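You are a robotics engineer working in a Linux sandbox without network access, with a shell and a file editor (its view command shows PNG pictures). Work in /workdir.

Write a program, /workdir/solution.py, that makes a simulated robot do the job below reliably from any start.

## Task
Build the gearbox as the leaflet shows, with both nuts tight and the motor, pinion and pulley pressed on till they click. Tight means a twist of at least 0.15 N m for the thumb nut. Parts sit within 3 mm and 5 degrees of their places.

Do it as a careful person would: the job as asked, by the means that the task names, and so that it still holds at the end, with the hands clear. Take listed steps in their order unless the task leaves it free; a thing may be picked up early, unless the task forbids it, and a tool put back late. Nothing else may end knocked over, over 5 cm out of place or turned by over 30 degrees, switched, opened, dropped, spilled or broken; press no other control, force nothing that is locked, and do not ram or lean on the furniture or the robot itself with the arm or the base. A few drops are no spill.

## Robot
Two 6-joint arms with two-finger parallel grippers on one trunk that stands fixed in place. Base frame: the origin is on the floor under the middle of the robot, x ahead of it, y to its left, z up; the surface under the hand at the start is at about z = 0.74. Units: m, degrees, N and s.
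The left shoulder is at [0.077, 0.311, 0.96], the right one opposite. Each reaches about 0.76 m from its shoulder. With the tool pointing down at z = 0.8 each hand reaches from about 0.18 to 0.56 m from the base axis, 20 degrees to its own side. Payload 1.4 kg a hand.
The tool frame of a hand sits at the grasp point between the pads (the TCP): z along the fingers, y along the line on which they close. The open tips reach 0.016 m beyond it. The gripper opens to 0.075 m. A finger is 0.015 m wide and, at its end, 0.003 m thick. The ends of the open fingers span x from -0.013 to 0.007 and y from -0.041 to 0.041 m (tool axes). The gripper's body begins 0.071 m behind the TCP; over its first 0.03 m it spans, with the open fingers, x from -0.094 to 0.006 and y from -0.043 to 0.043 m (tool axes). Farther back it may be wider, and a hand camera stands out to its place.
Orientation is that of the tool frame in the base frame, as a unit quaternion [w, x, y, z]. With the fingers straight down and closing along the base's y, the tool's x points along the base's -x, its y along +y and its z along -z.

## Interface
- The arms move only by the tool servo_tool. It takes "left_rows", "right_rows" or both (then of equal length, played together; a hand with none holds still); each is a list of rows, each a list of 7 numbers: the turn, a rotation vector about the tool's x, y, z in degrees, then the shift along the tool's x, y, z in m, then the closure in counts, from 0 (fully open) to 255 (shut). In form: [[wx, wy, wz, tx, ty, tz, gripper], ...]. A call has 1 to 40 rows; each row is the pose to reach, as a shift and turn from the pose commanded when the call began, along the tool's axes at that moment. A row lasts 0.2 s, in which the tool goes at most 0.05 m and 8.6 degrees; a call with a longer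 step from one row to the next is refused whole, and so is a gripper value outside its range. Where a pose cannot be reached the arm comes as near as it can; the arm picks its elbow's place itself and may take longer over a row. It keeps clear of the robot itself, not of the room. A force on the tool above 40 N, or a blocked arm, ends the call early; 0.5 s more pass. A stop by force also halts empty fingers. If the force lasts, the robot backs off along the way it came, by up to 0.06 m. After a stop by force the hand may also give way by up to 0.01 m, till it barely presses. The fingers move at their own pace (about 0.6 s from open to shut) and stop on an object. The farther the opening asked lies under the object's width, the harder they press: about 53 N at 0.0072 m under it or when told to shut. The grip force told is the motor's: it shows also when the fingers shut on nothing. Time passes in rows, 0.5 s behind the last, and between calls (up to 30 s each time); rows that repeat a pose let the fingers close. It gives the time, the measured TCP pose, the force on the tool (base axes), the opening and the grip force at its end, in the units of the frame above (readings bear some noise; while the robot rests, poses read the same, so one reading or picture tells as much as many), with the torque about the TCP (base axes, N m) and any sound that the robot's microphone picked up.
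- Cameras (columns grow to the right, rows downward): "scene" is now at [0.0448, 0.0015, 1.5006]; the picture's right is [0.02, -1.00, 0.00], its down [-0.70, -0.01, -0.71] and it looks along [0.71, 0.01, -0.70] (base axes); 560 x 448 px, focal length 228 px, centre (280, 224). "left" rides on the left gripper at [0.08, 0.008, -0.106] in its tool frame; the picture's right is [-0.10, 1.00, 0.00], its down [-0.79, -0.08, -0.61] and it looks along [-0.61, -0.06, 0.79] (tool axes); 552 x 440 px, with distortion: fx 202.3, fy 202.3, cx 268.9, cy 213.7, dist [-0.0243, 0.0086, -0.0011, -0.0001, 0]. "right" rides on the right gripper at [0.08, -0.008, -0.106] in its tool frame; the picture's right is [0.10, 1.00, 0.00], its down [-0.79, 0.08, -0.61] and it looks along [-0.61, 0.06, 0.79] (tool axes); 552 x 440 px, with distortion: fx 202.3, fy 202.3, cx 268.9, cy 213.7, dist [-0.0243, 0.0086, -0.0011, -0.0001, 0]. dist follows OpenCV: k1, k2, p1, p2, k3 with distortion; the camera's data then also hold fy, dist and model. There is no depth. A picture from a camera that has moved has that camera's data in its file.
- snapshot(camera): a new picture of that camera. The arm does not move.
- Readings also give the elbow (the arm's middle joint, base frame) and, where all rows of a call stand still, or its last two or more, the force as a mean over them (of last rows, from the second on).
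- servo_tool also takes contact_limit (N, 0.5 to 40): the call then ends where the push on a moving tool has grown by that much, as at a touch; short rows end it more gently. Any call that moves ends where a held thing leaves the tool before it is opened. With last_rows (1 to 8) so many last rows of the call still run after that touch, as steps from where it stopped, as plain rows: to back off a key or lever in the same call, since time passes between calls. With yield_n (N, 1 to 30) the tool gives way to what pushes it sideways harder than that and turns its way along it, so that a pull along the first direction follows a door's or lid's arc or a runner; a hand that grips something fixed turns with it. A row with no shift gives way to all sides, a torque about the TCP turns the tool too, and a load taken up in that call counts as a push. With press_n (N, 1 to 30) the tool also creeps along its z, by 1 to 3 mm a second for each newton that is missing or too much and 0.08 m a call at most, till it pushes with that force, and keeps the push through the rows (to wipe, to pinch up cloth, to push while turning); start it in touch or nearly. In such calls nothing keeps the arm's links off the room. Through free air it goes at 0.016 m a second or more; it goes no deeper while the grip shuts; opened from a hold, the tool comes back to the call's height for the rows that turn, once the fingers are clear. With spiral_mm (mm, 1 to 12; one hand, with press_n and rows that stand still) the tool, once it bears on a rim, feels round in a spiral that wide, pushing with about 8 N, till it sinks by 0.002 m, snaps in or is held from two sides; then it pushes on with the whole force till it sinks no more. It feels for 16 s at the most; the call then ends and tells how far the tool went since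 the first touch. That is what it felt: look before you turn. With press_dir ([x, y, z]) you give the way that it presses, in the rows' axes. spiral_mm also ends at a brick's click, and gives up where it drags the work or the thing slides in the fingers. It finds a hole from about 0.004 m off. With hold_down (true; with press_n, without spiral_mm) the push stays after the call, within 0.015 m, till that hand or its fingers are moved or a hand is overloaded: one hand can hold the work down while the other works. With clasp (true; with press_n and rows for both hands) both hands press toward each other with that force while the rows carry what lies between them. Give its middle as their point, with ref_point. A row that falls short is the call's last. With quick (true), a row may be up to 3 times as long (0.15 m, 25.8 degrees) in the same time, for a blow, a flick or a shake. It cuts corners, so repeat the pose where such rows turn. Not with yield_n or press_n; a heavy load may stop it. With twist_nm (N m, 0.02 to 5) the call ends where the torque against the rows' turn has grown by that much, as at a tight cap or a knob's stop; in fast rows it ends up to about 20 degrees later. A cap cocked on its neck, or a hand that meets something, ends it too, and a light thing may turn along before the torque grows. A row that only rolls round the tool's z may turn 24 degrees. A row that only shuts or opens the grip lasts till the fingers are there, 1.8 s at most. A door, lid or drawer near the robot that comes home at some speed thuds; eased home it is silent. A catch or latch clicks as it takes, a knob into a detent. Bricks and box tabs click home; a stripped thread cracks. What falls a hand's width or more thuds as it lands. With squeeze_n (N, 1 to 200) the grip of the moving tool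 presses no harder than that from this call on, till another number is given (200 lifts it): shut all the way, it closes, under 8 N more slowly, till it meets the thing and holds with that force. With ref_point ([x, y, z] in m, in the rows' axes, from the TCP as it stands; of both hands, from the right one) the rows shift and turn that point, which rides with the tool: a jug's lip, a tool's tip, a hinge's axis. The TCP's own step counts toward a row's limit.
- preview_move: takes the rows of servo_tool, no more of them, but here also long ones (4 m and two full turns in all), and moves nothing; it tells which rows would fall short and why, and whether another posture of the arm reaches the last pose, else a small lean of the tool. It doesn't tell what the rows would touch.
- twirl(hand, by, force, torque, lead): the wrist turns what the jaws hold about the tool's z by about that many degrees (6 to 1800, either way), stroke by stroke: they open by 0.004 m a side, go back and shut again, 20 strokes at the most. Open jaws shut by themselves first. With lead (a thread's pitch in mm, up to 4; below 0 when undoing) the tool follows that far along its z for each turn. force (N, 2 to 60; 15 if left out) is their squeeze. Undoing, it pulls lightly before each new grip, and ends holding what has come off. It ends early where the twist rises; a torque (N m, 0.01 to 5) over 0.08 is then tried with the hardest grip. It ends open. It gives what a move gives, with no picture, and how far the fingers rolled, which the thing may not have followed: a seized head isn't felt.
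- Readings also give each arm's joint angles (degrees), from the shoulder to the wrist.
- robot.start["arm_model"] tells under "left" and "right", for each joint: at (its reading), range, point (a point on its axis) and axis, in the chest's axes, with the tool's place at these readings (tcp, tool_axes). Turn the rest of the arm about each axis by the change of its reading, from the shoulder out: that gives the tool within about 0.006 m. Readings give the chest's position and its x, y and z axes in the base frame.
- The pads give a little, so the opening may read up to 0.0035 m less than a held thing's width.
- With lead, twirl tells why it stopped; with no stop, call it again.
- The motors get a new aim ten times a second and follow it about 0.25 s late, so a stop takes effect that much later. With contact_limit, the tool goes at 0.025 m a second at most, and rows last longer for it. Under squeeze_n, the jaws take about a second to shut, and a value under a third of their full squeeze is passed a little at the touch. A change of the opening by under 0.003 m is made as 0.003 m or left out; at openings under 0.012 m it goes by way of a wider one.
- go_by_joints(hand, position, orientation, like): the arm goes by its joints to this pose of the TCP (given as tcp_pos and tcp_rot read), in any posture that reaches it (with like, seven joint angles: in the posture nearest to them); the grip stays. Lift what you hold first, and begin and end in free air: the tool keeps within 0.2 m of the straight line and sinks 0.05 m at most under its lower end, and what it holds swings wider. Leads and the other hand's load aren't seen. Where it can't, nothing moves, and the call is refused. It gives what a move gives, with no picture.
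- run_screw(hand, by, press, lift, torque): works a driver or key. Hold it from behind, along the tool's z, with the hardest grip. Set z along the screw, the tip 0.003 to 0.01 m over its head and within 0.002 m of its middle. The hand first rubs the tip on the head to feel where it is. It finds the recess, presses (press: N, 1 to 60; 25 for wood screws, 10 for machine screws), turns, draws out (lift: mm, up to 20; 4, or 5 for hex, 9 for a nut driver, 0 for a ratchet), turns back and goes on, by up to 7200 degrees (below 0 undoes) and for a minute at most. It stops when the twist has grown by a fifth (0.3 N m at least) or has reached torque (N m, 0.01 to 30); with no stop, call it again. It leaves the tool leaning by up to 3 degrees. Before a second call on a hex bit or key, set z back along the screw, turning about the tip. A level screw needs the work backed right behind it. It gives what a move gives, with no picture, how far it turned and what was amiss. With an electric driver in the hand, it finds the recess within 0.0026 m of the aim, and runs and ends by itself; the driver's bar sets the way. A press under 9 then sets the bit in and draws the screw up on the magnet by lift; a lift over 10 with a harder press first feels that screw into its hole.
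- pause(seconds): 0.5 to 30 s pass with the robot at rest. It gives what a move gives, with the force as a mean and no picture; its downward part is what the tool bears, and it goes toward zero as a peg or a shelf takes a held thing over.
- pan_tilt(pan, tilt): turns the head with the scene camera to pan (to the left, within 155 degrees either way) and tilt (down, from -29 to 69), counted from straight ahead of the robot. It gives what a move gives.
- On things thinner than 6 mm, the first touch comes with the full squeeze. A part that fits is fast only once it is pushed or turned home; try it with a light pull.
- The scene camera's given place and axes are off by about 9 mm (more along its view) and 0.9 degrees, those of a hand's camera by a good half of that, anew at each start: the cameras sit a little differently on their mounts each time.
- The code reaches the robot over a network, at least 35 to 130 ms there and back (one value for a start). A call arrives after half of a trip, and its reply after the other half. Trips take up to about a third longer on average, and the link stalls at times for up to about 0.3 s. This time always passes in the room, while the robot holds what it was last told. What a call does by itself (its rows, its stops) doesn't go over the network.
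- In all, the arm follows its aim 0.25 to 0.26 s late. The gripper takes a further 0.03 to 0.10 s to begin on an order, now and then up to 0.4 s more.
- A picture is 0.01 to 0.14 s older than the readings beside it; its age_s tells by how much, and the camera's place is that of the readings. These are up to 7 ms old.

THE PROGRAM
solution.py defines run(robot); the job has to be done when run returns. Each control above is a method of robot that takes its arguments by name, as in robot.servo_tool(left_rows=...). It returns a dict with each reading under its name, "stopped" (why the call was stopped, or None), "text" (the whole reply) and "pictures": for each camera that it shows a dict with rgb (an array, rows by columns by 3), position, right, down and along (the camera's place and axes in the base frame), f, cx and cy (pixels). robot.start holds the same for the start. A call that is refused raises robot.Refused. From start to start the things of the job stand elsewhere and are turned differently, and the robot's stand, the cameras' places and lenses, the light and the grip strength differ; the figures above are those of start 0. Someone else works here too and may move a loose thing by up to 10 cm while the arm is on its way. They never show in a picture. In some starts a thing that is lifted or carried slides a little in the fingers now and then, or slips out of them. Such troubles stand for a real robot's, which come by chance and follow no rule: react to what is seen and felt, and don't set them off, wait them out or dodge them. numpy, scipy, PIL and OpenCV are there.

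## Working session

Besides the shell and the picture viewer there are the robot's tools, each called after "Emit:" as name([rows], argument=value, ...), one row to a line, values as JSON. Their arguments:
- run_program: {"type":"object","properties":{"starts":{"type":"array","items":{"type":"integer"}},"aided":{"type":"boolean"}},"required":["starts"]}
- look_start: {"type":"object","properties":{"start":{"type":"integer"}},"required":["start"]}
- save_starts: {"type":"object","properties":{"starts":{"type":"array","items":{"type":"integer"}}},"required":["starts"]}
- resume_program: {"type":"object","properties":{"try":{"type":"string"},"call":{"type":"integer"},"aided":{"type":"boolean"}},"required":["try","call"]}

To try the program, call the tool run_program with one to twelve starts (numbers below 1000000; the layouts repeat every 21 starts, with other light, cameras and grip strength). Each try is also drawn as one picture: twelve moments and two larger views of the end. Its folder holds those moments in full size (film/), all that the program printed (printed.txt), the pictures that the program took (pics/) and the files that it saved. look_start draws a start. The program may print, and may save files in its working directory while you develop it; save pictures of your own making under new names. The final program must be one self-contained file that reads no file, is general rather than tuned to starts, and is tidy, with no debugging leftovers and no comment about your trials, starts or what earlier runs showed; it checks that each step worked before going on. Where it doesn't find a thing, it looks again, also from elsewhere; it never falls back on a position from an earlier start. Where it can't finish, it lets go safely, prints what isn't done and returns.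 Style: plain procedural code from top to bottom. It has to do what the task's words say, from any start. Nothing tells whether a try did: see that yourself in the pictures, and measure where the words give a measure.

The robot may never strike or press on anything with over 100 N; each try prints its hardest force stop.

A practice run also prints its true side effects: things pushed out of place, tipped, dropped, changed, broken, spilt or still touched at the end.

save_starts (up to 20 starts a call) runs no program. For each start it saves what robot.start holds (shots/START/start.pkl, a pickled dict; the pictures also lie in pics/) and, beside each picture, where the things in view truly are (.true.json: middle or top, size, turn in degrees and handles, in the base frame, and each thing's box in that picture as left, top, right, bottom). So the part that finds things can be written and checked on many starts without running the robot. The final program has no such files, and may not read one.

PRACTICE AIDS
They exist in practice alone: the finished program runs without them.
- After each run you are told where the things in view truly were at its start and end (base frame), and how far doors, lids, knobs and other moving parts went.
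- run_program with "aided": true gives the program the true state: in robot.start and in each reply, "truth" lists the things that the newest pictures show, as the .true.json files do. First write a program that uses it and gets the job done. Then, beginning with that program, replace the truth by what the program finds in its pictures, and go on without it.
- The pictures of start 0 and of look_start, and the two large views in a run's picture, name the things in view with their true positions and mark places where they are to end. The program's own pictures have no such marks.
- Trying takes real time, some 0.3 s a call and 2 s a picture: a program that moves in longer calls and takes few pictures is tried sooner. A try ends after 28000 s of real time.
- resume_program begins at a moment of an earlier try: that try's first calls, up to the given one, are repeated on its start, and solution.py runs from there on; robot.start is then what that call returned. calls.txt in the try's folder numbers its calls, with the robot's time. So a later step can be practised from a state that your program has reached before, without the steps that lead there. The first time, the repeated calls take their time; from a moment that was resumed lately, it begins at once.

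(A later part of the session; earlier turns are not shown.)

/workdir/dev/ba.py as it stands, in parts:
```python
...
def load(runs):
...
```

```bash
cd /workdir; cat src/g_skills.py src/h_parts.py src/i_run.py
```

```text
# ---------------------------------------------------------------- looking and travelling

def look(hand):
    """Takes a picture with a hand's camera and corrects the filter by it."""
    view = make_view(hand, take_picture(hand))
    doubt(hand, np.repeat([0, np.radians(0.02)], 6))
    memory = remembered()
    for attempt in range(3):
        doubt(hand, np.repeat([0, np.radians(attempt / 2)], 6))
        rough = attempt == 2 or not arms[hand]["aligned"]
        view["edges"] = fit(view, coarse_step(view) if rough else None)
        shares, counts = np.array([agreement(view["edges"], name) for name in ("board", "plate")]).T
        view["sound"] = shares @ counts > 0.5 * counts.sum()
        if view["sound"]:
            arms[hand]["aligned"] = True
            break
        recall(memory)
        note('   look failed', hand, attempt, shares, counts)
    view["eye"] = where(view["frame"])
    view["hands"] = [solid for solid in scenery() if solid[0] in ARM_FRAMES]
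    note_misses(hand, view)
    return view


def verdict(view, name):
    """1 if a picture bears out a part's place, -1 if it speaks against it, else 0."""
    share, count = agreement(view["edges"], name)
    return 0 if count < 10 or not view["sound"] else 1 if share > 0.42 else -1


def confirm(hand, name, sigmas):
    """Looks whether a part is where it is thought to be, or off by about the sigmas."""
    view = look(hand)
    if verdict(view, name) >= 0:
        return verdict(view, name)
    memory = remembered()
    for share in (0.4, 1):
        doubt(name, share * sigmas)
        view["edges"] = fit(view)
        note('   refit', hand, name, np.round(agreement(view["edges"], name), 2), frames[name]["local"][:3, 3] - memory[0][name]["local"][:3, 3])
        if verdict(view, name) > 0:
            return 1
        recall(memory)
    return -1


def load_of(hand):
    return [name for name in PARTS if frames[name]["parent"] == hand]


def solids_at(hand, tool):
    """The hand and what it holds, with the tool at a pose."""
    solids = hand_solids(hand, tool, max(arms[hand]["gap"], arms[hand]["opening"]))
    for name in load_of(hand):
        solids += [(name, tool @ frames[name]["local"], shape) for shape in SHAPES[name]]
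    return solids


def on_side(hand, x, y, z, heading, tilt):
    """A tool pose that is given for the left hand and mirrored for the right."""
    return tool_at((x, SIDE[hand] * y, z), SIDE[hand] * heading, tilt)


def route(hand, goal):
    """Waypoints up, across as low as is safe, and down to a pose."""
    start, other = where(hand), solids_at(OTHER[hand], where(OTHER[hand]))
    around = obstacles() + other
    count = int(row_count(start, goal, 20, 10)) + 2
    for extra in range(0, 100, 12):
        height = max(start[2, 3], goal[2, 3] + 8) + extra
        rise, fall = lifted(start, height - start[2, 3]), lifted(goal, height - goal[2, 3])
        if (all(clearance(solids_at(hand, between(rise, fall, share)), around, 14) >= 14
                for share in np.linspace(0, 1, count))
                and all(clearance(solids_at(hand, between(fall, goal, share)), other, 14) >= 14
                        for share in (0.5, 1))):
            return rise, rise, fall, fall, goal
    return None


def regain_aim(hand):
    """After a stop the arm's aim is unknown; a short move by the joints sets it anew."""
    if arms[hand]["adrift"]:
        move(hand, lifted(where(hand), 12), step=10)
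        jump(hand, lifted(forward(hand, arms[hand]["angles"])[0], 15))


def travel(hand, goal, make_way=True):
    """Goes to a pose; the other hand, if it is empty, gets out of the way."""
    regain_aim(hand)
    waypoints = route(hand, goal)
    if waypoints is None and make_way and not load_of(OTHER[hand]):
        park(OTHER[hand])
        waypoints = route(hand, goal)
    if waypoints is None:
        raise Failure(f"the way of the {hand} hand is blocked")
    move(hand, *waypoints)


def park(hand):
    travel(hand, on_side(hand, -170, 330, 140, -25, 25), False)


def settle(hand, goal, above, across, upright, tries):
    """Comes down to a pose again and again, each time aiming off by the last miss.

    Friction repeats itself only when every joint arrives from the same side."""
    arm = arms[hand]
    angles = angles_for(hand, goal)[0]
    rise = angles_for(hand, above)[0] - angles
    away = rise + 2.2 * DRAG * np.sign(rise)
    edge = np.where(rise > 0, *arm["drag"])
    lead = arm["aim"] - arm["angles"]
    aim = angles + np.where(np.abs(lead - edge) < 0.6 * DRAG, lead, edge)
    for attempt in range(tries):
        miss = goal[:3, 3] - where(hand)[:3, 3]
        note('   settle', miss)
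        if np.hypot(*miss[:2]) < across and abs(miss[2]) < upright:
            return
        if not play(hand, [aim + share * away for share in (1, 1, 0.5, 0.2, 0)]):
            raise Failure(f"the {hand} arm was stopped ({job['reply']['stopped']})")
        aim = aim + (angles - arm["angles"]) * (1 if attempt < 1 else 0.7)


def lower(hand, depth):
    """Goes on down from a settled pose, with the joints' lead unchanged."""
    arm, start = arms[hand], where(hand)
    depths = np.linspace(0, depth, int(abs(depth) / 2) + 2)[1:]
    play(hand, [arm["aim"] + angles_for(hand, lifted(start, -d))[0] - arm["angles"] for d in depths])


# Poses from which the board is searched: x, y, z, heading and tilt.
LOOKOUTS = [(-130, 190, 130, -10, 22), (25, 170, 125, 25, 30), (-20, 170, 130, -55, 28),
            (-130, 90, 130, 15, 15)]

# Large parts are sought first, so that a small one is not taken for a piece of a large one.
SEARCH_ORDER = ("bridge", "red gear", "blue gear", "yellow gear", "pulley", "white gear",
                "first nut", "first sleeve", "second nut", "second sleeve", "motor", "pinion",
                "long spacer", "short spacer")


def lose(name):
    frames[name].update(parent=None, solids=[])


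def survey():
    """Seeks the parts whose places are not known, from more places as long as one is missing."""
    views = []
    for number in range(len(LOOKOUTS)):
        for hand in HANDS:
            arms[hand]["opening"] = 75
            travel(hand, on_side(hand, *LOOKOUTS[number]))
            views += [view for view in [look(hand)] if view["sound"]]
        missing = [name for name in SEARCH_ORDER if not frames[name]["solids"]]
        for name in missing if number and views else []:
            for view in views:
                explain(view)
            score, place = search_upright(views, name)
            note('search', name, place[:3, 3], heading_of(place), score)
            if score > (0.27 if number < len(LOOKOUTS) - 1 else 0.15):
                sigmas = spread((2.5, 2.5, 1.5 * (place[2, 3] > 0)), (0, 0, {"bridge": 2, "motor": 15}.get(name, 0)))
                set_frame(name, None, place, sigmas, SHAPES[name])
        if all(frames[name]["solids"] for name in PARTS):
            return


# ---------------------------------------------------------------- handling parts

MOVED = spread((6, 6, 0), 0)
SLID = spread((4, 0.3, 4), (0.5, 10, 0.5))


def take_hold(hand, name):
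    """Tells the filter that the part now rides between the pads."""
    heading, place = heading_of(where(hand)), where(name)
    if name != "bridge":
        away = heading - heading_of(place)
        frames[name].update(parent=None, local=place @ yawed(180 * round(away / 180) if name == "motor" else away))
    attach(name, hand)
    if name == "bridge":
        doubt(name, spread((1, 2, 1), 2))
        return
    local = frames[name]["local"]
    doubt(name, spread((0.4, 2, 0.4), (2, 1, 2)))
    axis = unit(local[:3, 2] * (1, 0, 1))
    square = pose(local[:3, 3] * (1, 0, 1), turn(np.cross(local[:3, 2], axis)) @ local[:3, :3])
    constrain(name, hand, square, spread((np.inf, 0.15, np.inf), (0.4, np.inf, 0.4)))


def tool_over(hand, name, height):
    """The tool's pose that holds a part upright over its seat, with its foot at a height."""
    goal = lifted(seat_of(name), height - PARTS[name]["seat"])
    if name not in ("motor", "bridge"):
        goal = goal @ yawed(arms[hand]["put"])
    return goal @ inverse(frames[name]["local"])


def foot_height(name):
    """The height of the highest point of a part's underside."""
    corners = corners_of(name)
    return carried(where(name, "plate"), corners[corners[:, 2] == 0])[:, 2].max()


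def on_its_pin(name):
    return np.hypot(*offset_of(name)[:2]) < 4 and foot_height(name) < PARTS[name]["entry"] - 2.5


def watching_pose(hand, name):
    """A pose from which the other hand's camera will see a part meet its pin."""
    part, arm = PARTS[name], arms[hand]
    target = lifted(seat_of(name), part["entry"] - part["seat"])
    working = []
    for place in (seat_of(name), lifted(target, 25)):
        working += hand_solids(hand, place @ arm["set_down"], part["width"] + 10)
        working += [(name, place, shape) for shape in SHAPES[name]]
    spot = carried(target, (0, -SIDE[hand] * PILLAR if name == "bridge" else 0, 0))
    return plan_watch(OTHER[hand], spot, arm["put"], working)


def go_and_watch(hand):
    """Sends a hand to its watching pose, if it is not there and the way is free."""
    goal = arms[hand]["watch"]
    arms[hand]["opening"] = 75
    note('   watch', None if goal is None else (goal[:3, 3], heading_of(goal)))
    if goal is not None and row_count(where(hand), goal, 25, 10) > 1 and route(hand, goal):
        travel(hand, goal, False)
        look(hand)


def fetch(name):
    """Takes hold of a part wherever it stands, and returns the hand."""
    part, plan = PARTS[name], plan_grip(name)
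    hand, grip = plan["hand"], plan["grip"]
    note('=====', name, hand, plan["tilt"], heading_of(grip), plan["put"])
    arms[hand].update(plan, opening=part["width"] + (10 if name == "bridge" else 16))
    above = height_of(name) - part["low"] + 15
    travel(hand, drawn_back(standing(name) @ grip, above))
    arms[OTHER[hand]]["watch"] = watching_pose(hand, name)
    go_and_watch(OTHER[hand])
    for waypoints in ((above - 7, 0), ()):
        if confirm(hand, name, MOVED) < (1 if waypoints else 0):
            lose(name)
            raise Failure(f"the {name} is not where it was")
        if waypoints:
            move(hand, *(drawn_back(standing(name) @ grip, height) for height in waypoints), step=10)
    goal = standing(name) @ grip
    settle(hand, goal, drawn_back(goal, 6), 2, 1.4, 5)
    too_high = where(hand)[2, 3] - goal[2, 3]
    if too_high > 1.2:
        lower(hand, too_high)
    note('pick', where(name)[:3, 3], 'off', where(hand)[:3, 3] - (standing(name) @ grip)[:3, 3])
    set_opening(hand, 0, squeeze_n=200)
    note('gap', arms[hand]["gap"], job["reply"][hand + "_finger_force"])
    if abs(arms[hand]["gap"] - part["width"] + 1.5) > 3.5:
        set_opening(hand, part["width"] + 10)
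        lose(name)
        raise Failure(f"the fingers missed the {name}")
    take_hold(hand, name)
    return hand


def check_hold(hand, name):
    """Makes sure that the part is still held, and sees where it sits in the fingers."""
    if arms[hand]["gap"] < 3:
        raise Failure(f"the {name} has slipped out")
    doubt(name, SLID / 10)
    seen = [confirm(camera, name, SLID) for camera in (hand, OTHER[hand])]
    note_held(hand, name, seen)


def bear_down(hand, name, height, newtons):
    """The aim that presses a part straight down when its foot is at a height."""
    angles = angles_for(hand, tool_over(hand, name, height))[0]
    return angles + arms[hand]["drag"].mean(0) + strain(hand, angles, seat_of(name)[:3, 3], newtons)


def wiggle(hand, name, radius, degrees):
    """Presses a part lightly on what it rests on and moves it round in small circles."""
    arm, tool, foot = arms[hand], where(hand), where(name)[:3, 3]
    middle = bear_down(hand, name, foot[2] - 1, 3.5)
    aims = []
    for angle in np.arange(12) * np.pi / 3:
        shifted = pose(foot + radius * np.array([np.cos(angle), np.sin(angle), 0]))
        moved = shifted @ yawed(degrees * np.sin(1.5 * angle)) @ pose(-foot) @ tool
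        aims.append(middle + angles_for(hand, moved)[0] - arm["angles"])
    play(hand, aims + [middle])
    note_status('wiggle', hand, name)


def enter(hand, name):
    """Carries a part to its pin and threads it on."""
    entry = PARTS[name]["entry"]
    move(hand, lifted(where(hand), 22), step=10)
    if name == "bridge":
        confirm(hand, name, SLID)
    for _ in range(3):
        travel(hand, tool_over(hand, name, entry + 7))
        PARTS[name]["tried"] = True
        go_and_watch(OTHER[hand])
        check_hold(hand, name)
        settle(hand, tool_over(hand, name, entry + 4), tool_over(hand, name, entry + 10), 0.9, 2, 3)
        lower(hand, where(name)[2, 3] - entry + 4)
        note_status('down', hand, name)
        for radius in (1.5, 2, 2.7):
            if on_its_pin(name):
                return
            if radius > 1.5:
                check_hold(hand, name)
            wiggle(hand, name, radius, radius / 2 * (name in ("motor", "bridge")))
            if "nut" in name and radius == 2:
                return
        if on_its_pin(name):
            return
    raise Failure(f"the {name} does not go on")


def seat(hand, name):
    """Slides a part down its pin, and presses it home if it has to click."""
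    part = PARTS[name]
    heights = np.linspace(where(name)[2, 3], part["seat"], int(abs(offset_of(name)[2]) / 4) + 2)[1:]
    path = [angles_for(hand, tool_over(hand, name, height))[0] for height in heights]
    play(hand, led(hand, path, 2) + [bear_down(hand, name, part["seat"], 3)])
    note_status('seat', hand, name)
    for newtons in range(7, 36, 4):
        if not part.get("pressed") or job["clicks"] > part["clicks"] or arms[hand]["adrift"]:
            break
        play(hand, [bear_down(hand, name, part["seat"], newtons)] * 2)
        note_status('press %d' % newtons, hand, name)
    for degrees in (4, 8, 0):
        play(hand, [bear_down(hand, name, part["seat"], 0.8)] * 2)
        check_hold(hand, name)
        if foot_height(name) < part["seat"] + 1.6 or not degrees:
            return
        wiggle(hand, name, 1, degrees * (name.endswith("gear")) + 0.5)


def let_go(hand, name):
    part = PARTS[name]
    attach(name, None)
    doubt(name, spread((0.5, 0.5, 2), 1))
    set_opening(hand, part["width"] + 8)
    move(hand, drawn_back(where(hand), height_of(name) - part["low"] + 18), step=10)


def swing(hand, name, tool, heading, newtons=0, **options):
    """Turns a tool pose about a nut's axis to a heading, pressing down along the axis."""
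    axis, path = seat_of(name)[:3, 3], [arms[hand]["angles"]]
    degrees = heading - heading_of(tool)
    for angle in np.linspace(0, degrees, int(abs(degrees) / 7.5) + 2)[1:]:
        path.append(angles_for(hand, pose(axis) @ yawed(angle) @ pose(-axis) @ tool, path[-1])[0])
    forces = newtons * np.minimum(np.arange(len(path) - 1)[::-1] / 3, 1)
    aims = [aim + strain(hand, angles, axis, force)
            for aim, angles, force in zip(led(hand, path[1:]), path[1:], forces)]
    return play(hand, aims, **options)


# ---------------------------------------------------------------- the job

def set_up(robot):
    job.update(robot=robot)
    frames["board"] = dict(parent=None, local=pose(), solids=board())
    set_frame("base", None, pose(), spread(0, 0))
    set_frame("plate", None, pose((-5, 2.5, 0)), spread((1, 1, 0), (0, 0, 0.4)), plate())
    for name in PARTS:
        set_frame(name, None, pose(), spread(0, 0))
    for hand in HANDS:
        set_up_hand(hand, robot.start)
        arms[hand].update(opening=75, drag=np.array([-DRAG, DRAG]), aligned=False)
    for hand in HANDS:
        jump(hand, tool_at((330, SIDE[hand] * 400, 1000), 0, 25))
    find_board()
    for hand in HANDS:
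        move(hand, on_side(hand, *LOOKOUTS[0]))
```

```bash
cd /workdir; cat dev/x6.py dev/hooks.py dev/common.py dev/mock.py
```

```text
def screw(h,name,squeezes,limit):
    part=PARTS[name];arm=arms[h];o=OTHER[h];tilt=arm['tilt']
    note_status('nut on',h,name);check_hold(h,name)
    park(o)
    start,end=sweep_of(h,name,tilt);note('sweep',start,end)
    swing(h,name,where(h),start,2.5,squeeze_n=14);note_status('back',h,name);look(h);note('     ',offset_of(name),truth(name))
    sq=14;down=0
    for k in range(60):
        ok=swing(h,name,where(h),end,3.5,squeeze_n=sq)
        note_status('turned %d sq %d head %.1f'%(k,sq,heading_of(where(h))),h,name)
        attach(name,'plate');z=frames[name]['local'][2,3]
        set_frame(name,'plate',pose((0,part['y'],z)),spread((.3,.3,1),.5))
        set_opening(h,42)
        v=look(h);note('     open',offset_of(name),np.round(agreement(v['edges'],name),2),truth(name))
        if job['reply']['clock']>limit: break
        if offset_of(name)[2]<0.4:
            if down>=len(squeezes): break
            sq=squeezes[down];down+=1
        tool=pose(where(name)[:3,3])@grip_pose(name,end,tilt)
        swing(h,name,tool,start)
        note('     back',where(h)[:3,3]-(pose(where(name)[:3,3])@grip_pose(name,start,tilt))[:3,3],'head %.1f'%heading_of(where(h)))
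        if k<3 or k%5==0:
            v=look(h);note('     ',offset_of(name),np.round(agreement(v['edges'],name),2),truth(name))
        set_opening(h,0,squeeze_n=sq);attach(name,h);note_status('shut',h,name)
    attach(name,None);move(h,lifted(where(h),30),step=10)
def do(name,*a):
    PARTS[name]['clicks']=job['clicks']
    for att in range(2):
        try:
            if not frames[name]['solids']: survey()
            hs=[h for h in HANDS if load_of(h)]
            h=hs[0] if hs else fetch(name)
            if not on_its_pin(name): enter(h,name)
            if 'nut' in name: return screw(h,name,*a)
            seat(h,name);let_go(h,name)
            seen=[confirm(c,name,spread(2,3)) for c in HANDS];note('LEFT',name,seen,offset_of(name),tilt_of(name),'clicks',job['clicks']-PARTS[name]['clicks'],truth(name))
            return
        except Failure as e:
            note('FAILURE',e)
            for h in HANDS:
                look(h)
                if load_of(h) and arms[h]['gap']<3: lose(name)
            note(job.get('truth') and [t for t in job['truth'] if t['name']==TN.get(name,name)])
    raise Failure('gave up')
def run(robot):
    k=which_start(robot);robot=_Spy(robot);note('start',k)
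    try:
        set_up(robot);survey();check_survey()
        if k%6 in (0,1,2):
            for n in ('first sleeve','second sleeve','bridge'): do(n)
            do('first nut' if k%2 else 'second nut',[(14,14),(14,14,25,25),(14,14,25,53,53)][k%3],480)
        elif k%6==3:
            for n in ('red gear','pulley'): do(n)
            do('first nut' if k<6 else 'second nut',(14,14),400)
        else:
            for n in list(PARTS)[:8]+['pulley']: do(n)
    except Exception: note(_tb.format_exc())
    note(_W)


# ---- development logging
import pickle as _pk, time as _tm, traceback as _tb
np.set_printoptions(precision=2,suppress=True,linewidth=220)
_LOG=[];_TXT=open('dev.txt','w',buffering=1)
_T0=_tm.perf_counter();_W={}
def note(*a): print('[%d %.0f %.0f]'%(len(_LOG),job.get('reply',{}).get('clock',0),_tm.perf_counter()-_T0),*a,file=_TXT)
class _Spy:
    def __init__(s,robot): s.r=robot;s.start=robot.start;s.Refused=robot.Refused;s.f=open('log.pkl','wb');s.add('start',{},robot.start)
    def add(s,n,k,r):
        r=dict(r)
        if n!='start' and 'pictures' in r: r['pictures']={c:{a:b for a,b in p.items() if a!='rgb'} for c,p in r['pictures'].items()}
        _LOG.append(n);_pk.dump((n,k,r,{h:arms[h].get('aim') for h in arms}),s.f);s.f.flush()
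        if 'truth' in r: job['truth']=r['truth']
    def __getattr__(s,n):
        def f(**k):
            t=_tm.perf_counter();r=getattr(s.r,n)(**k);t=_tm.perf_counter()-t;_W[n]=_W.get(n,0)+t;s.add(n,k,dict(r,wall=t))
            if r.get('heard'): note('HEARD',r['heard'])
            if r.get('stopped') or 'reach' in r.get('text',''): note('STOP',r.get('stopped'),[l for l in r['text'].split('\n') if 'reach' in l])
            return r
        return f
TRUE={'blue gear':(-85,245,0),'white gear':(-3,245,0),'yellow gear':(79,245,0),'motor':(-95,165,0),'pinion':(-35,165,8),'long spacer':(25,165,0),'short spacer':(85,165,0),'bridge':(100,2.5,10),
 'first nut':(-95,-170,0),'second nut':(-35,-170,0),'first sleeve':(25,-170,0),'second sleeve':(85,-170,0),'red gear':(-85,-245,0),'pulley':(10,-245,0)}
TN={'blue gear':'blue double gear','white gear':'white double gear','yellow gear':'yellow double gear','motor':'gearbox motor','pinion':'pinion gear','bridge':'bridge bar','first nut':'thumb nut','second nut':'thumb nut','first sleeve':'pillar sleeve','second sleeve':'pillar sleeve','red gear':'red output gear','pulley':'output pulley'}
def truth(name):
    c=carried(where(name),(0,0,height_of(name)/2))
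    ts=[(np.array(t['centre'])*1000-(550,25,765),t['tilt'],t['yaw']) for t in job.get('truth',[]) if t['name']==TN.get(name,name)]
    if not ts: return ''
    t=min(ts,key=lambda t:np.linalg.norm(t[0]-c))
    return 'err %s tilt %s yaw %s'%(c-t[0],t[1],t[2])
def tilt_of(name): return np.degrees(where(name)[:2,2])
def note_status(tag,h,name):
    r=job['reply'];note('   '+tag,offset_of(name),'F',r[h+'_ft_force'],'M',r[h+'_moment'],'lead',np.degrees(arms[h]['aim']-arms[h]['angles']),'gap %.1f'%arms[h]['gap'],r[h+'_finger_force'])
def note_held(h,name,seen):
    note('   held',seen,offset_of(name),'tilt',tilt_of(name),'yaw %.1f'%heading_of(where(name)),'in hand',frames[name]['local'][:3,3],'%.1f'%np.degrees(np.arctan2(-frames[name]['local'][0,2],-frames[name]['local'][2,2])),truth(name))
def note_misses(h,v):
    bad=[(n,*np.round(agreement(v['edges'],n),2).tolist()) for n in PARTS if frames[n]['solids'] and agreement(v['edges'],n)[1]>=12 and agreement(v['edges'],n)[0]<.35]
    if bad: note('      unseen',h,bad)
def check_survey():
    for n in PARTS:
        ts=[TRUE[m] for m in TRUE if m==n or ('nut' in n and 'nut' in m) or ('sleeve' in n and 'sleeve' in m)]
        e=min(np.linalg.norm(where(n)[:3,3]-t) for t in ts)
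        if e>5 or not frames[n]['solids']: note('SURVEY OFF',n,e)
def which_start(robot):
    p=np.array(robot.start['left_tcp_pos']+robot.start['right_tcp_pos'])
    d=np.abs(np.array(STARTS)-p).max(1);return int(d.argmin()) if d.min()<.002 else -1
STARTS=[[0.2649, 0.4615, 0.9813, 0.2963, -0.1529, 1.0037], [0.2627, 0.4589, 1.0257, 0.2643, -0.4631, 0.9826], [0.2643, 0.4625, 0.9799, 0.2629, -0.4659, 0.9803], [0.2638, 0.4624, 0.9794, 0.2624, -0.4654, 0.9837], [0.2626, 0.4612, 0.9801, 0.2928, -0.1595, 0.9818], [0.2647, 0.4627, 1.0117, 0.2638, -0.4642, 1.0111], [0.2644, 0.4621, 0.9793, 0.2602, -0.4634, 0.9796], [0.2623, 0.4608, 0.9791, 0.2627, -0.4664, 0.9795], [0.2637, 0.4619, 0.9798, 0.2631, -0.4657, 0.9807], [0.2639, 0.4624, 0.9799, 0.2627, -0.4655, 0.9789], [0.2635, 0.4616, 0.9805, 0.2623, -0.466, 0.9804], [0.2633, 0.4613, 0.9796, 0.2622, -0.4653, 1.0071], [0.2648, 0.4631, 1.0139, 0.2625, -0.4663, 0.9808], [0.2637, 0.4621, 0.9787, 0.2609, -0.4628, 1.032], [0.262, 0.4596, 1.0054, 0.263, -0.4657, 0.9835], [0.2623, 0.4599, 1.0062, 0.2605, -0.4639, 0.979], [0.2641, 0.4628, 0.9802, 0.2601, -0.4622, 1.011], [0.2642, 0.4622, 0.9801, 0.2626, -0.466, 0.9796], [0.2625, 0.4598, 1.0216, 0.2622, -0.4651, 0.9835], [0.2625, 0.4598, 1.0264, 0.2635, -0.4647, 0.9805]]
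# mock.py START [trouble ...] : runs /workdir/solution.py on a crude kinematic stand-in, to catch errors in the logic
import os,sys
os.environ['SRC']='a-f'
import numpy as np,pickle,glob,cv2,time
from PIL import Image
src=''.join(open(f).read() for f in sorted(glob.glob('/workdir/src/[a-f]_*.py')));exec(src)
exec(open('/workdir/dev/common.py').read().split('def truth')[0])
k=int(sys.argv[1]);TR=sys.argv[2:];rng=np.random.default_rng(k)
start=pickle.load(open(f'/workdir/shots/{k}/start.pkl','rb'));B=pose((-550,-25,-765))
P={n:pose(TRUE[n]) for n in TRUE};PL=pose((-5,2.5,0));held={};clicked=set()
A={}
for h in HANDS:
    set_up_arm(h,start);q=backward(h,read_pose(h,start),np.radians(start[h+'_joint angles'])[JOINTS])[0]
    m=inverse(read_pose(h,start))@camera_pose(start['pictures'][h])
    A[h]=dict(q=q,aim=q.copy(),err=np.radians(rng.normal(0,1.3,6)),gap=75.,mount=m,tm=m@pose(rng.normal(0,2,3),turn(np.radians(rng.normal(0,.3,3)))))
def tool(h): return B@forward(h,A[h]['q']+A[h]['err'])[0]
def seatp(n): return PL@pose((0,PARTS[n]['y'],PARTS[n]['seat']))
def pin_of(n):
    return seatp(n) if 'nut' not in n and 'sleeve' not in n else min((seatp(m) for m in PARTS if m[-3:]==n[-3:]),key=lambda s:np.linalg.norm(s[:2,3]-P[n][:2,3]))
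def rgb(stuff,top):
    a,b,l=COLOURS.get(stuff,COLOURS['finger'])[top];v=np.exp([a,0,b]);v=v/v.mean()*115*np.exp(l);return np.clip(v-12,0,255)
def render(pic,eye):
    v=dict(focal=np.array([pic['f'],pic.get('fy',pic['f'])]),centre=np.array([pic['cx'],pic['cy']]),lens=np.array(pic.get('dist',np.zeros(5)),float))
    sol=[('b',pose(),s) for s in BO]+[('p',PL,s) for s in PLS]+[(n,P[n],s) for n in P for s in SHAPES[n]]
    for h in HANDS:
        T=tool(h);sol+=[(h,T,s) for s in PALM[h]]+[(h,T@pose((0,sd*A[h]['gap']/2,0)),s) for sd in(-1,1) for s in FI[sd]]
    H,W=pic['rgb'].shape[:2];key=(H,W,pic['f'])
    if key not in RAYS: RAYS[key]=rays(v,pose(),np.argwhere(np.ones((H,W)))[:,::-1]*1.)
    d,hit,nor=cast(eye[:3,3],RAYS[key]@eye[:3,:3].T,sol)
    tab=np.array([[rgb(s['stuff'],t) for t in(0,1)] for _,_,s in sol]+[[rgb('room',0)]*2])
    im=tab[hit,(nor[:,2]>.7)*1].reshape(H,W,3)
    return np.clip(cv2.GaussianBlur(im,(0,0),.7)+rng.normal(0,1.5,im.shape),0,255).astype(np.uint8)
RAYS={};BO=board();PLS=plate();PALM={h:palm(SIDE[h]) for h in HANDS};FI={s:finger(s) for s in(-1,1)}
S=dict(clock=0,heard=None,on={},z={})
def drop(n,lying=False):
    s=pin_of(n)
    if S['on'].get(n):
        z=S['z'].get(n,s[2,3]) if 'nut' in n else s[2,3] if n in clicked or not PARTS[n].get('pressed') else P[n][2,3]
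        P[n]=pose((*s[:2,3],z))@yawed(heading_of(P[n]));return
    R=P[n][:3,:3];yaw=heading_of(P[n])
    rest=pose(rotation=turn((np.pi/2,0,0))) if lying or R[2,2]<.6 else pose()
    if R[2,2]<.6: yaw=np.degrees(np.arctan2(R[0,2],-R[1,2]))
    if R[2,2]<-.6: rest=pose(rotation=turn((np.pi,0,0)))
    x,y=P[n][:2,3];g=8 if abs(x+5)<35 and abs(y-2.5)<107 else 10 if n=='bridge' and abs(x-100)<14 else 0
    P[n]=pose((x,y,g-carried(rest,corners_of(n))[:,2].min()))@yawed(yaw)@rest
def step(h,goal,closure):
    a=A[h];a['aim']=backward(h,goal,a['aim'])[0]
    a['q']=np.clip(a['q'],a['aim']-DRAG,a['aim']+DRAG);want=75*(1-closure/255);stop=None
    if h in held:
        n,loc=held[h];T=tool(h)@loc;s=pin_of(n);off=T[:3,3]-s[:3,3];ent=PARTS[n]['entry'];fix=np.zeros(3)
        if T[2,3]>ent+.2: S['on'][n]=False
        if T[2,3]<ent and np.hypot(*off[:2])<.8: S['on'][n]=True
        if S['on'].get(n):
            fix[:2]=-off[:2];floor=s[2,3]
            if PARTS[n].get('pressed') and n not in clicked:
                if T[2,3]<floor-2.5: clicked.add(n);S['heard']='snap'
                else: floor+=3
            if 'nut' in n:
                dy=(heading_of(T)-heading_of(P[n])+180)%360-180
                S['z'][n]=floor=np.clip(S['z'].get(n,ent-3)+dy/360*3,s[2,3],ent-3);fix[2]=floor-T[2,3]
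            else: fix[2]=max(0,floor-T[2,3])
        elif np.hypot(*off[:2])<6: fix[2]=max(0,ent-T[2,3])
        else: fix[2]=max(0,-carried(T,corners_of(n))[:,2].min())
        for it in range(3 if fix.any() else 0):
            tw=forward(h,a['q']+a['err'])[1];now=(tool(h)@loc)[:3,3]
            if not it: tgt=now+fix
            J=(tw[:3]-cross_matrix(now+(550,25,765))@tw[3:])[fix!=0];W=np.diag(1/STIFFNESS)
            a['q']=a['q']+W@J.T@np.linalg.solve(J@W@J.T,(tgt-now)[fix!=0])
        P[n]=tool(h)@loc
        far=np.linalg.norm(P[n][:2,3]-S['from'][:2])
        for t in list(TR):
            kind,who=t.split(':')[:2]
            if who==n and far>30 and kind in('slide','drop','topple','flip'):
                TR.remove(t);print('MOCK',t)
                if kind=='slide': held[h]=n,pose((2,0,3),turn((0,.14,0)))@loc
                else:
                    del held[h];a['gap']=0;stop='the held thing left the tool'
                    if kind=='flip': P[n]=P[n]@pose(rotation=turn((np.pi,0,0)))
                    if len(t.split(':'))>2: x,y,yaw=eval(t.split(':')[2]);P[n]=pose((x,y,0))@yawed(yaw)@(pose(rotation=turn((np.pi,0,0))) if kind=='flip' else pose())
                    drop(n,kind=='topple')
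        if h in held and want>a['gap']+1: del held[h];drop(n)
    if h not in held:
        T=tool(h)
        if want<a['gap']:
            for n in P:
                c=carried(inverse(T)@P[n],np.vstack([s['ribs'] for s in SHAPES[n]]+[np.linspace(s['corners'],s['corners']*(1,1,0)+UP*s['middle'][2],4).reshape(-1,3) for s in SHAPES[n]]))
                m=(c[:,2]<16)&(c[:,2]>-6)&(c[:,0]<7)&(c[:,0]>-4.3-(16-c[:,2])*.9)&(abs(c[:,1])<a['gap']/2+1)
                if m.sum()>1 and np.ptp(c[m,1])>max(want,4):
                    loc=inverse(T)@P[n];loc[1,3]-=(c[m,1].max()+c[m,1].min())/2;held[h]=n,loc;a['gap']=np.ptp(c[m,1])-1.5;S['from']=P[n][:3,3].copy();break
        if h not in held: a['gap']=want
        for t in list(TR):
            kind,who=t.split(':')[:2]
            if kind=='move' and np.linalg.norm(T[:3,3]-P[who][:3,3])<70:
                TR.remove(t);print('MOCK',t);x,y,yaw=eval(t.split(':')[2]);P[who]=pose((x,y,0))@yawed(yaw);drop(who)
    # collisions of the hand
    T=tool(h);hs=[(h,T,s) for s in PALM[h]]+[(h,T@pose((0,sd*(a['gap']/2+1),0)),s) for sd in(-1,1) for s in FI[sd]]
    if T[2,3]<110:
        rest=[('b',pose(),s) for s in BO]+[('p',PL,s) for s in PLS]+[(n,P[n],s) for n in P for s in SHAPES[n] if n!=held.get(h,[0])[0]]
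        c=clearance(hs,rest,0)
        if c<-.7 and S['clock']>S.get('hit',0)+5: S['hit']=S['clock'];print('MOCK hit %s %.1f'%(h,c),{x[0] for x in rest if clearance(hs,[x],0)<-.7},'at %.0f'%S['clock'])
    return stop
def reply(stop=None,pics={}):
    r=dict(clock=S['clock'],stopped=stop,text='',pictures=pics)
    if S['heard']: r['heard']=S['heard'];S['heard']=None
    for h in HANDS:
        T=forward(h,A[h]['q'])[0]
        r.update({h+'_tcp_pos':(T[:3,3]/1000).tolist(),h+'_tcp_rot':np.roll(Rotation.from_matrix(T[:3,:3]).as_quat(),1).tolist(),h+'_ft_force':[0,0,0],h+'_moment':[0,0,0],h+'_finger_gap':A[h]['gap']/1000,h+'_finger_force':0,h+'_joint angles':np.degrees(np.insert(A[h]['q'],2,0)).tolist()})
    if pics: r['truth']=[dict(name=TN.get(n,n),centre=((carried(P[n],(0,0,height_of(n)/2))+(550,25,765))/1000).tolist(),tilt=round(np.degrees(np.arccos(min(1,P[n][2,2])))),yaw=round(heading_of(P[n]))) for n in P]
    return r
class R:
    class Refused(Exception):pass
    start=start
    def pan_tilt(s,**k): return reply()
    def pause(s,**k): return reply()
    def go_by_joints(s,hand,position,orientation,like):
        a=A[hand];a['aim']=np.radians(like)[JOINTS];step(hand,forward(hand,a['aim'])[0],255*(1-a['gap']/75)+30*(hand in held));S['clock']+=2;return reply()
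    def servo_tool(s,**k):
        stop=None;c0={h:forward(h,A[h]['aim'])[0] for h in HANDS}
        rows={h:k[h+'_rows'] for h in HANDS if h+'_rows' in k};n=len(list(rows.values())[0]);assert 1<=n<=40
        for i in range(n):
            for h in rows:
                w=rows[h][i];g=c0[h]@pose(np.array(w[3:6])*1000,turn(np.radians(w[:3])));assert 0<=w[6]<=255
                u=rows[h][i-1] if i else [0]*7;assert row_count(pose(np.array(u[3:6])*1000,turn(np.radians(u[:3]))),inverse(c0[h])@g,50,8.6)<=(3 if k.get('quick') else 1)
                stop=stop or step(h,g,w[6])
            S['clock']+=.2
            if stop: break
        S['clock']+=.5;return reply(stop)
    def snapshot(s,camera):
        pic=dict(start['pictures'][camera])
        if camera=='scene': eye=B@camera_pose(pic)
        else:
            T=forward(camera,A[camera]['q'])[0]@A[camera]['mount'];eye=tool(camera)@A[camera]['tm']
            pic.update(position=(T[:3,3]/1000).tolist(),right=T[:3,0].tolist(),down=T[:3,1].tolist(),along=T[:3,2].tolist())
        pic['rgb']=render(pic,eye);Image.fromarray(pic['rgb']).save('last_%s.png'%camera);return reply(None,{camera:pic})
os.makedirs(f'/tmp/mock{k}',exist_ok=True);os.chdir(f'/tmp/mock{k}')
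G={'__name__':'x'};exec(compile(open('/workdir/solution.py').read(),'/workdir/solution.py','exec'),G)
t=time.time();G['run'](R());print('clock %.0f real %.0f'%(S['clock'],time.time()-t))
for n in P: print(n,(P[n][:3,3]-pin_of(n)[:3,3]).round(1),end='; ')
```

```bash
cd /workdir; cat dev/rec.py dev/ref.py dev/y4.py dev/y7.py dev/off.py dev/m2.py; ls runs | tail -14; ls runs/012_1 2>/dev/null | head -20
```

```text
# rec.py RUN : replays a run's own solution.py on its log and records the filter's top-level events
import sys,glob,pickle,os,copy,numpy as np
from PIL import Image
d=glob.glob(f'/workdir/runs/{sys.argv[1]}')[0]
L=[];f=open(d+'/log.pkl','rb')
while True:
    try:L.append(pickle.load(f))
    except EOFError:break
os.makedirs('/tmp/rp'+sys.argv[1],exist_ok=True);os.chdir('/tmp/rp'+sys.argv[1])
G={'__name__':'x'};exec(compile(open(d+'/solution.py').read(),'sol','exec'),G)
files={c:sorted(glob.glob(f'{d}/pics/*_{c}.png'),key=lambda f:int(os.path.basename(f).split('_')[0]))[1:] for c in('left','right','scene')}
EV=[];depth=[0];PIC={}
class R:
    class Refused(Exception):pass
    start=L[0][2];i=0
    def __getattr__(s,n):
        def f(**k):
            R.i+=1;m,kk,r,_=L[R.i];assert m==n,(R.i,m,n)
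            r=dict(r);r.pop('wall',0)
            for c in list(r.get('pictures',{})):
                PIC[R.i]=files[c].pop(0);r['pictures']=dict(r['pictures']);r['pictures'][c]=dict(r['pictures'][c],rgb=np.array(Image.open(PIC[R.i]).convert('RGB')))
            if n!='snapshot' and not depth[0]: EV.append(('reply',R.i,()))
            return r
        return f
def wrap(n):
    g=G[n]
    def w(*a):
        if not depth[0]: EV.append((n,R.i,copy.deepcopy(a[:4] if n=='set_frame' else a if n!='set_up' else ())+((len(a)>4,) if n=='set_frame' else ())))
        depth[0]+=1
        try: return g(*a)
        finally:
            depth[0]-=1
            if n=='set_up': EV.append(('state',R.i,copy.deepcopy((G['frames'],G['belief'],G['arms']))))
    G[n]=w
for n in('set_up','look','confirm','set_frame','take_hold','attach','doubt','lose','constrain'): wrap(n)
try:G['run'](R())
except BaseException as e:print(repr(e))
pickle.dump((EV,PIC),open(d+'/events.pkl','wb'));print(sys.argv[1],len(EV),R.i,len(L))
# re-filters a run's recorded events with the current src.  usage: from ref import *; go(run,until,hook)
import os;os.environ.setdefault('SRC','a-i')
from off import *
import off
exec(open('/workdir/dev/common.py').read().split('def note_status')[0])
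VERB=[0]
off.note=lambda *a: VERB[0] and print('      ',*a)
off.note_misses=lambda *a:0
def go(run,until=1e9,hook=None,before=None):
    L=read_log(run);EV,PIC=pickle.load(open(f'/workdir/runs/{run}/events.pkl','rb'))
    for n,i,a in EV:
        if i>=until: break
        if n=='set_up': continue
        if n=='state':
            for d,s in zip((frames,belief,arms),a): d.clear();d.update(s)
            frames['board']['solids']=board();frames['plate']['solids']=plate()
            for h in HANDS:
                frames[h]['solids']=palm(SIDE[h])
                for s in(-1,1): frames[h,s]['solids']=finger(s)
        elif n=='reply':
            for h in HANDS: read_arm(h,L[i][2])
        elif n=='set_frame': set_frame(*a[:4],SHAPES[a[0]] if a[4] else None)
        elif n in('look','confirm'):
            r=L[i+1][2];job['truth']=r.get('truth',[])
            off.take_picture=lambda c:dict(r['pictures'][c],rgb=np.array(Image.open(PIC[i+1]).convert('RGB')))
            lk=off.look;got=[]
            off.look=lambda h:got.append(lk(h)) or got[0]
            if before: before(i+2,a[0])
            m=where(a[0]);res=getattr(off,n)(*a);off.look=lk
            if hook: hook(i+2,a[0],got[0],where(a[0])[:3,3]-m[:3,3],res if n=='confirm' else None)
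        else: getattr(off,n)(*a)
def line(i,h,v,moved,res):
    held=[n for n in PARTS if frames[n]['parent'] in HANDS]
    print(i,h,'ok ' if v['sound'] else 'BAD',*['%.2f/%d'%agreement(v['edges'],n) for n in('board','plate')],'moved',moved,'eye z %.0f'%v['eye'][2,3],res if res is not None else '',*[(n,'%.2f/%d'%agreement(v['edges'],n),truth(n)) for n in held])
if __name__=='__main__':
    lo,hi=map(int,sys.argv[2:4]);VERB[0]=len(sys.argv)>4
    go(sys.argv[1],hi,lambda i,*a:i>=lo and line(i,*a))
from ref import *
import off
for run in sys.argv[1:]:
    S={};out=[]
    def before(i,h):
        T,sl=relative(h,None);S['P']=sl@belief['covariance']@sl.T;S['T']=T
    def hook(i,h,v,moved,res):
        T=where(h);d=np.r_[moved,turn_vector(T@inverse(S['T']))];m=np.sqrt(d@np.linalg.solve(S['P']+np.diag(spread(.3,.05)**2),d))
        out.append((run[9:],i,h,v['sound'],m,moved,np.sqrt(np.diag(S['P'])[:3]),np.degrees(np.linalg.norm(d[3:])),np.degrees(arms[h]['angles']),np.degrees(joint_errors(h)),[agreement(v['edges'],n) for n in('board','plate')]))
    go(run,80 if run[-1] in '025' and run[-2]=='t' else 260,hook,before)
    pickle.dump(out,open(f'/tmp/y4_{run}.pkl','wb'))
    for o in out:
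        if o[4]>4.2 or not o[3]: print(*o[:4],'%.1f'%o[4],*o[5:7],'%.1f'%o[7])
# y7.py RUN idx:crop ... draws the re-filtered looks
from ref import *
run=sys.argv[1];cols=int(sys.argv[2]);k=int(sys.argv[3]);want={int(a.split(':')[0]):eval(a.split(':')[1]) for a in sys.argv[4:]};ims=[]
def hook(i,h,v,moved,res):
    if i in want: line(i,h,v,moved,res);ims.append(draw(v,v['edges'],k,want[i]))
go(run,max(want),hook);save(ims,cols)
# offline helpers
import sys,pickle,glob,json,time,os
from PIL import Image
def load_src(names='abc'):
    src=''.join(open(f).read() for f in sorted(glob.glob('/workdir/src/[%s]_*.py'%names)))
    open('/tmp/lib.py','w').write(src)
    exec(compile(src,'/tmp/lib.py','exec'),globals())
load_src(os.environ.get('SRC','a-g'))
np.set_printoptions(precision=2,suppress=True,linewidth=200)
TRUE={'blue gear':(-85,245,0),'white gear':(-3,245,0),'yellow gear':(79,245,0),'motor':(-95,165,0),'pinion':(-35,165,8),'long spacer':(25,165,0),'short spacer':(85,165,0),'bridge':(100,2.5,10),
 'first nut':(-95,-170,0),'second nut':(-35,-170,0),'first sleeve':(25,-170,0),'second sleeve':(85,-170,0),'red gear':(-85,-245,0),'pulley':(10,-245,0)}
def draw(view,edges,k=3,crop=None):
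    im=cv2.resize((np.clip(view['light'],0,1)**(1/2.2)*255).astype(np.uint8),None,fx=k,fy=k,interpolation=cv2.INTER_CUBIC)
    eye=where(view['frame']);pl=[where(n) for n in frames]
    X=np.array([carried(pl[f],l) for f,l in zip(edges['frame'],edges['local'])]).reshape(-1,3)
    for p,r in zip(project(view,eye,X),edges.get('miss',np.zeros(len(X)))):
        col=(0,255,255) if abs(r)<.4 else (255,255,0) if abs(r)<1 else (255,0,0)
        cv2.circle(im,tuple(np.round(((p+.5)*k-.5)*16).astype(int)),12,col,-1,cv2.LINE_AA,4)
    if 'scene' not in view['frame']: im=im[::-1,::-1]
    if crop: im=im[crop[1]*k:crop[3]*k,crop[0]*k:crop[2]*k]
    return im
def save(ims,cols=1,name='/tmp/a.png'):
    h=max(i.shape[0] for i in ims);w=max(i.shape[1] for i in ims)
    W=np.zeros((h*((len(ims)+cols-1)//cols),w*cols,3),np.uint8)
    for k,i in enumerate(ims): W[k//cols*h:k//cols*h+i.shape[0],k%cols*w:k%cols*w+i.shape[1]]=i
    Image.fromarray(W).save(name)
def true_world(start):
    frames.clear();arms.clear();belief['covariance']=np.zeros((0,0))
    frames['board']=dict(parent=None,local=pose(),solids=board())
    set_frame('base',None,pose((-550,-25,-765)),spread(5,(.2,.2,.5)))
    set_frame('plate',None,pose((-5,2.5,0)),spread((1,1,0),(0,0,.3)),plate())
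    for h in HANDS:set_up_hand(h,start)
    for n,s in part_shapes().items(): set_frame(n,None,pose(TRUE[n]),spread((1,1,0),(0,0,1 if n in('bridge','motor') else 0)),s)
def read_log(run):
    L=[];f=open(glob.glob(f'/workdir/runs/{run}/log.pkl')[0],'rb')
    while True:
        try:L.append(pickle.load(f))
        except EOFError:return L
def picture(run,i,L):
    n,k,r,_=L[i];c=k['camera'];fs=sorted(glob.glob(f'/workdir/runs/{run}/pics/*_{c}.png'))
    fs=[f for f in fs if not os.path.basename(f).startswith('000')]
    j=sum(1 for x in L[1:i] if c in x[2].get('pictures',{}))
    return dict(r['pictures'][c],rgb=np.array(Image.open(fs[j]).convert('RGB')))
def views_of(run): return pickle.load(open(glob.glob(f'/workdir/runs/{run}/views.pkl')[0],'rb'))
def stage(d,parts=True):
    "flat world with the poses of a dumped look"
    frames.clear();belief['covariance']=np.zeros((0,0))
    sol={'board':board(),'plate':plate(),**SHAPES}
    for h in HANDS:
        sol[h+' palm']=palm(SIDE[h])
        for s in(-1,1): sol[h,s]=finger(s)
    for n,T in d['poses'].items():
        if n in HANDS: n=n+' palm'
        if n in SHAPES and not parts: continue
        frames[n]=dict(parent=None,local=T,solids=sol.get(n,[]))
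    v=make_view(d['hand'],dict(d['pic'],rgb=np.array(Image.open(d['file']).convert('RGB'))));v['eye']=d['eye']
    return v
def stage2(d,parts=()):
    "flat world with the poses of a dumped look (surveys.pkl)"
    frames.clear();belief['covariance']=np.zeros((0,0))
    sol={'board':board(),'plate':plate(),**SHAPES}
    for h in HANDS:
        sol[h+' palm']=palm(SIDE[h])
        for s in(-1,1): sol[h,s]=finger(s)
    for n,T in d['poses'].items():
        if n in HANDS: n=n+' palm'
        if n in SHAPES and n not in parts: continue
        frames[n]=dict(parent=None,local=T,solids=sol.get(n,[]))
    v=make_view(d['hand'],d['pic']);v['eye']=d['eye']
    v['hands']=[x for x in scenery() if x[2]['stuff'] in('hand','finger','lens')]
    for h in HANDS: frames.pop(h+' palm')
    return v
# m2.py RUN cols scale crop logindex[:crop]...   (the last snapshot at or before that note number; negative crop size centres on bright/none)
import sys,glob,pickle,os
from PIL import Image,ImageDraw
run,cols,k,crop=sys.argv[1],int(sys.argv[2]),float(sys.argv[3]),eval(sys.argv[4])
d=glob.glob(f'/workdir/runs/{run}')[0]
L=[];f=open(d+'/log.pkl','rb')
while True:
    try:L.append(pickle.load(f))
    except EOFError:break
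snaps=[i for i,x in enumerate(L) if x[0]=='snapshot']
ims=[]
for n in sys.argv[5:]:
    c=crop
    if ':' in n: n,c=n.split(':');c=eval(c)
    i=max(j for j in snaps if j<int(n));cam=L[i][1]['camera']
    fs=[f for f in sorted(glob.glob(f'{d}/pics/*_{cam}.png'),key=lambda f:int(os.path.basename(f).split('_')[0]))][1:]
    f=fs[sum(1 for x in L[1:i] if cam in x[2].get('pictures',{}))]
    im=Image.open(f).convert('RGB')
    if 'scene' not in f: im=im.rotate(180)
    if c: im=im.crop(c)
    im=im.resize((int(im.width*k),int(im.height*k)),Image.BICUBIC);ImageDraw.Draw(im).text((2,2),'%d %s'%(i+1,cam),fill=(255,0,255));ims.append(im)
w,h=max(i.width for i in ims),max(i.height for i in ims)
W=Image.new('RGB',(w*cols,h*((len(ims)+cols-1)//cols)))
for j,i in enumerate(ims):W.paste(i,(j%cols*w,j//cols*h))
W.save('/tmp/a.png')
011_start1
011_start2
012_start0
012_start1
012_start10
012_start11
012_start2
012_start3
012_start4
012_start5
012_start6
012_start7
012_start8
012_start9
```

```bash
cd /workdir; ls runs/012_start7 | head -20; tail -c 2500 runs/012_start7/printed.txt; echo; grep -n "STOP\|HEARD" runs/012_start{4,5,10,11,6,8}/dev.txt | grep -v snap | head -20; python3 - <<'E'
import json
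d=json.load(open('/workdir/shots/0/pics/000_scene.true.json')) if __import__('os').path.exists('/workdir/shots/0/pics/000_scene.true.json') else None
print(type(d)); 
for t in (d if isinstance(d,list) else d.get('things',d)): print(t)
E
```

```text
calls.txt
dev.txt
events.pkl
film
film.png
log.pkl
pics
printed.txt
solution.py

runs/012_start4/dev.txt:165:[232 355 1557] STOP stopped in row 2 (right hand): the arm was blocked; the commanded pose is now the measured one []
runs/012_start5/dev.txt:75:[86 140 842] STOP stopped in row 2 (left hand): the arm was blocked; the commanded pose is now the measured one []
runs/012_start5/dev.txt:103:[122 190 1173] STOP stopped in row 2 (left hand): the arm was blocked; the commanded pose is now the measured one []
runs/012_start5/dev.txt:133:[148 226 1379] HEARD thud
runs/012_start5/dev.txt:134:[148 226 1379] STOP stopped in row 8 (left hand): the held thing left the tool; the commanded pose is now the measured one []
runs/012_start11/dev.txt:170:[245 374 1675] STOP stopped in row 2 (right hand): the arm was blocked; the commanded pose is now the measured one []
<class 'dict'>
{'name': 'white double gear', 'centre': [0.547, 0.27, 0.772], 'size': [0.036, 0.036, 0.014], 'yaw': -90.0, 'tilt': 0, 'foot_top_z': [0.765, 0.779], 'box': [207, 263, 218, 271]}
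{'name': 'yellow double gear', 'centre': [0.629, 0.27, 0.772], 'size': [0.04, 0.04, 0.014], 'yaw': -90.0, 'tilt': 0, 'foot_top_z': [0.765, 0.779], 'box': [212, 246, 223, 255]}
{'name': 'blue double gear', 'centre': [0.465, 0.27, 0.772], 'size': [0.044, 0.044, 0.014], 'yaw': -90.0, 'tilt': 0, 'foot_top_z': [0.765, 0.779], 'box': [200, 280, 214, 292]}
{'name': 'red output gear', 'centre': [0.465, -0.22, 0.79], 'size': [0.048, 0.048, 0.05], 'yaw': -90.0, 'tilt': 0, 'foot_top_z': [0.765, 0.815], 'box': [340, 282, 352, 297]}
{'name': 'long spacer', 'centre': [0.575, 0.19, 0.774], 'size': [0.012, 0.012, 0.019], 'yaw': -90.0, 'tilt': 0, 'foot_top_z': [0.765, 0.784]}
{'name': 'pillar sleeve', 'centre': [0.575, -0.145, 0.785], 'size': [0.014, 0.014, 0.04], 'yaw': -90.0, 'tilt': 0, 'foot_top_z': [0.765, 0.805], 'box': [318, 257, 323, 266]}
{'name': 'pillar sleeve', 'centre': [0.635, -0.145, 0.785], 'size': [0.014, 0.014, 0.04], 'yaw': -90.0, 'tilt': 0, 'foot_top_z': [0.765, 0.805], 'box': [317, 245, 322, 254]}
{'name': 'bridge bar', 'centre': [0.65, 0.027, 0.777], 'size': [0.209, 0.022, 0.005], 'yaw': -90.0, 'tilt': 0, 'foot_top_z': [0.775, 0.78], 'box': [251, 244, 302, 250]}
{'name': 'gearbox motor', 'centre': [0.455, 0.19, 0.782], 'size': [0.02, 0.015, 0.034], 'yaw': -90.0, 'tilt': 0, 'foot_top_z': [0.765, 0.799], 'box': [225, 285, 232, 293]}
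{'name': 'pinion gear', 'centre': [0.515, 0.19, 0.778], 'size': [0.012, 0.012, 0.01], 'yaw': -90.0, 'tilt': 0, 'foot_top_z': [0.773, 0.783]}
{'name': 'thumb nut', 'centre': [0.455, -0.145, 0.772], 'size': [0.024, 0.024, 0.014], 'yaw': -90.0, 'tilt': 0, 'foot_top_z': [0.765, 0.779], 'box': [320, 288, 328, 295]}
{'name': 'thumb nut', 'centre': [0.515, -0.145, 0.772], 'size': [0.024, 0.024, 0.014], 'yaw': -90.0, 'tilt': 0, 'foot_top_z': [0.765, 0.779], 'box': [319, 273, 326, 280]}
{'name': 'output pulley', 'centre': [0.56, -0.22, 0.771], 'size': [0.036, 0.036, 0.012], 'yaw': -90.0, 'tilt': 0, 'foot_top_z': [0.765, 0.777]}
{'name': 'gearbox plate', 'centre': [0.545, 0.028, 0.797], 'size': [0.215, 0.07, 0.064], 'yaw': -90.0, 'tilt': 0, 'foot_top_z': [0.765, 0.829], 'box': [247, 259, 305, 279]}
{'name': 'gearbox board', 'centre': [0.55, 0.025, 0.759], 'size': [0.6, 0.29, 0.039], 'yaw': -90.0, 'tilt': 0, 'foot_top_z': [0.74, 0.779], 'box': [188, 240, 364, 310]}
```

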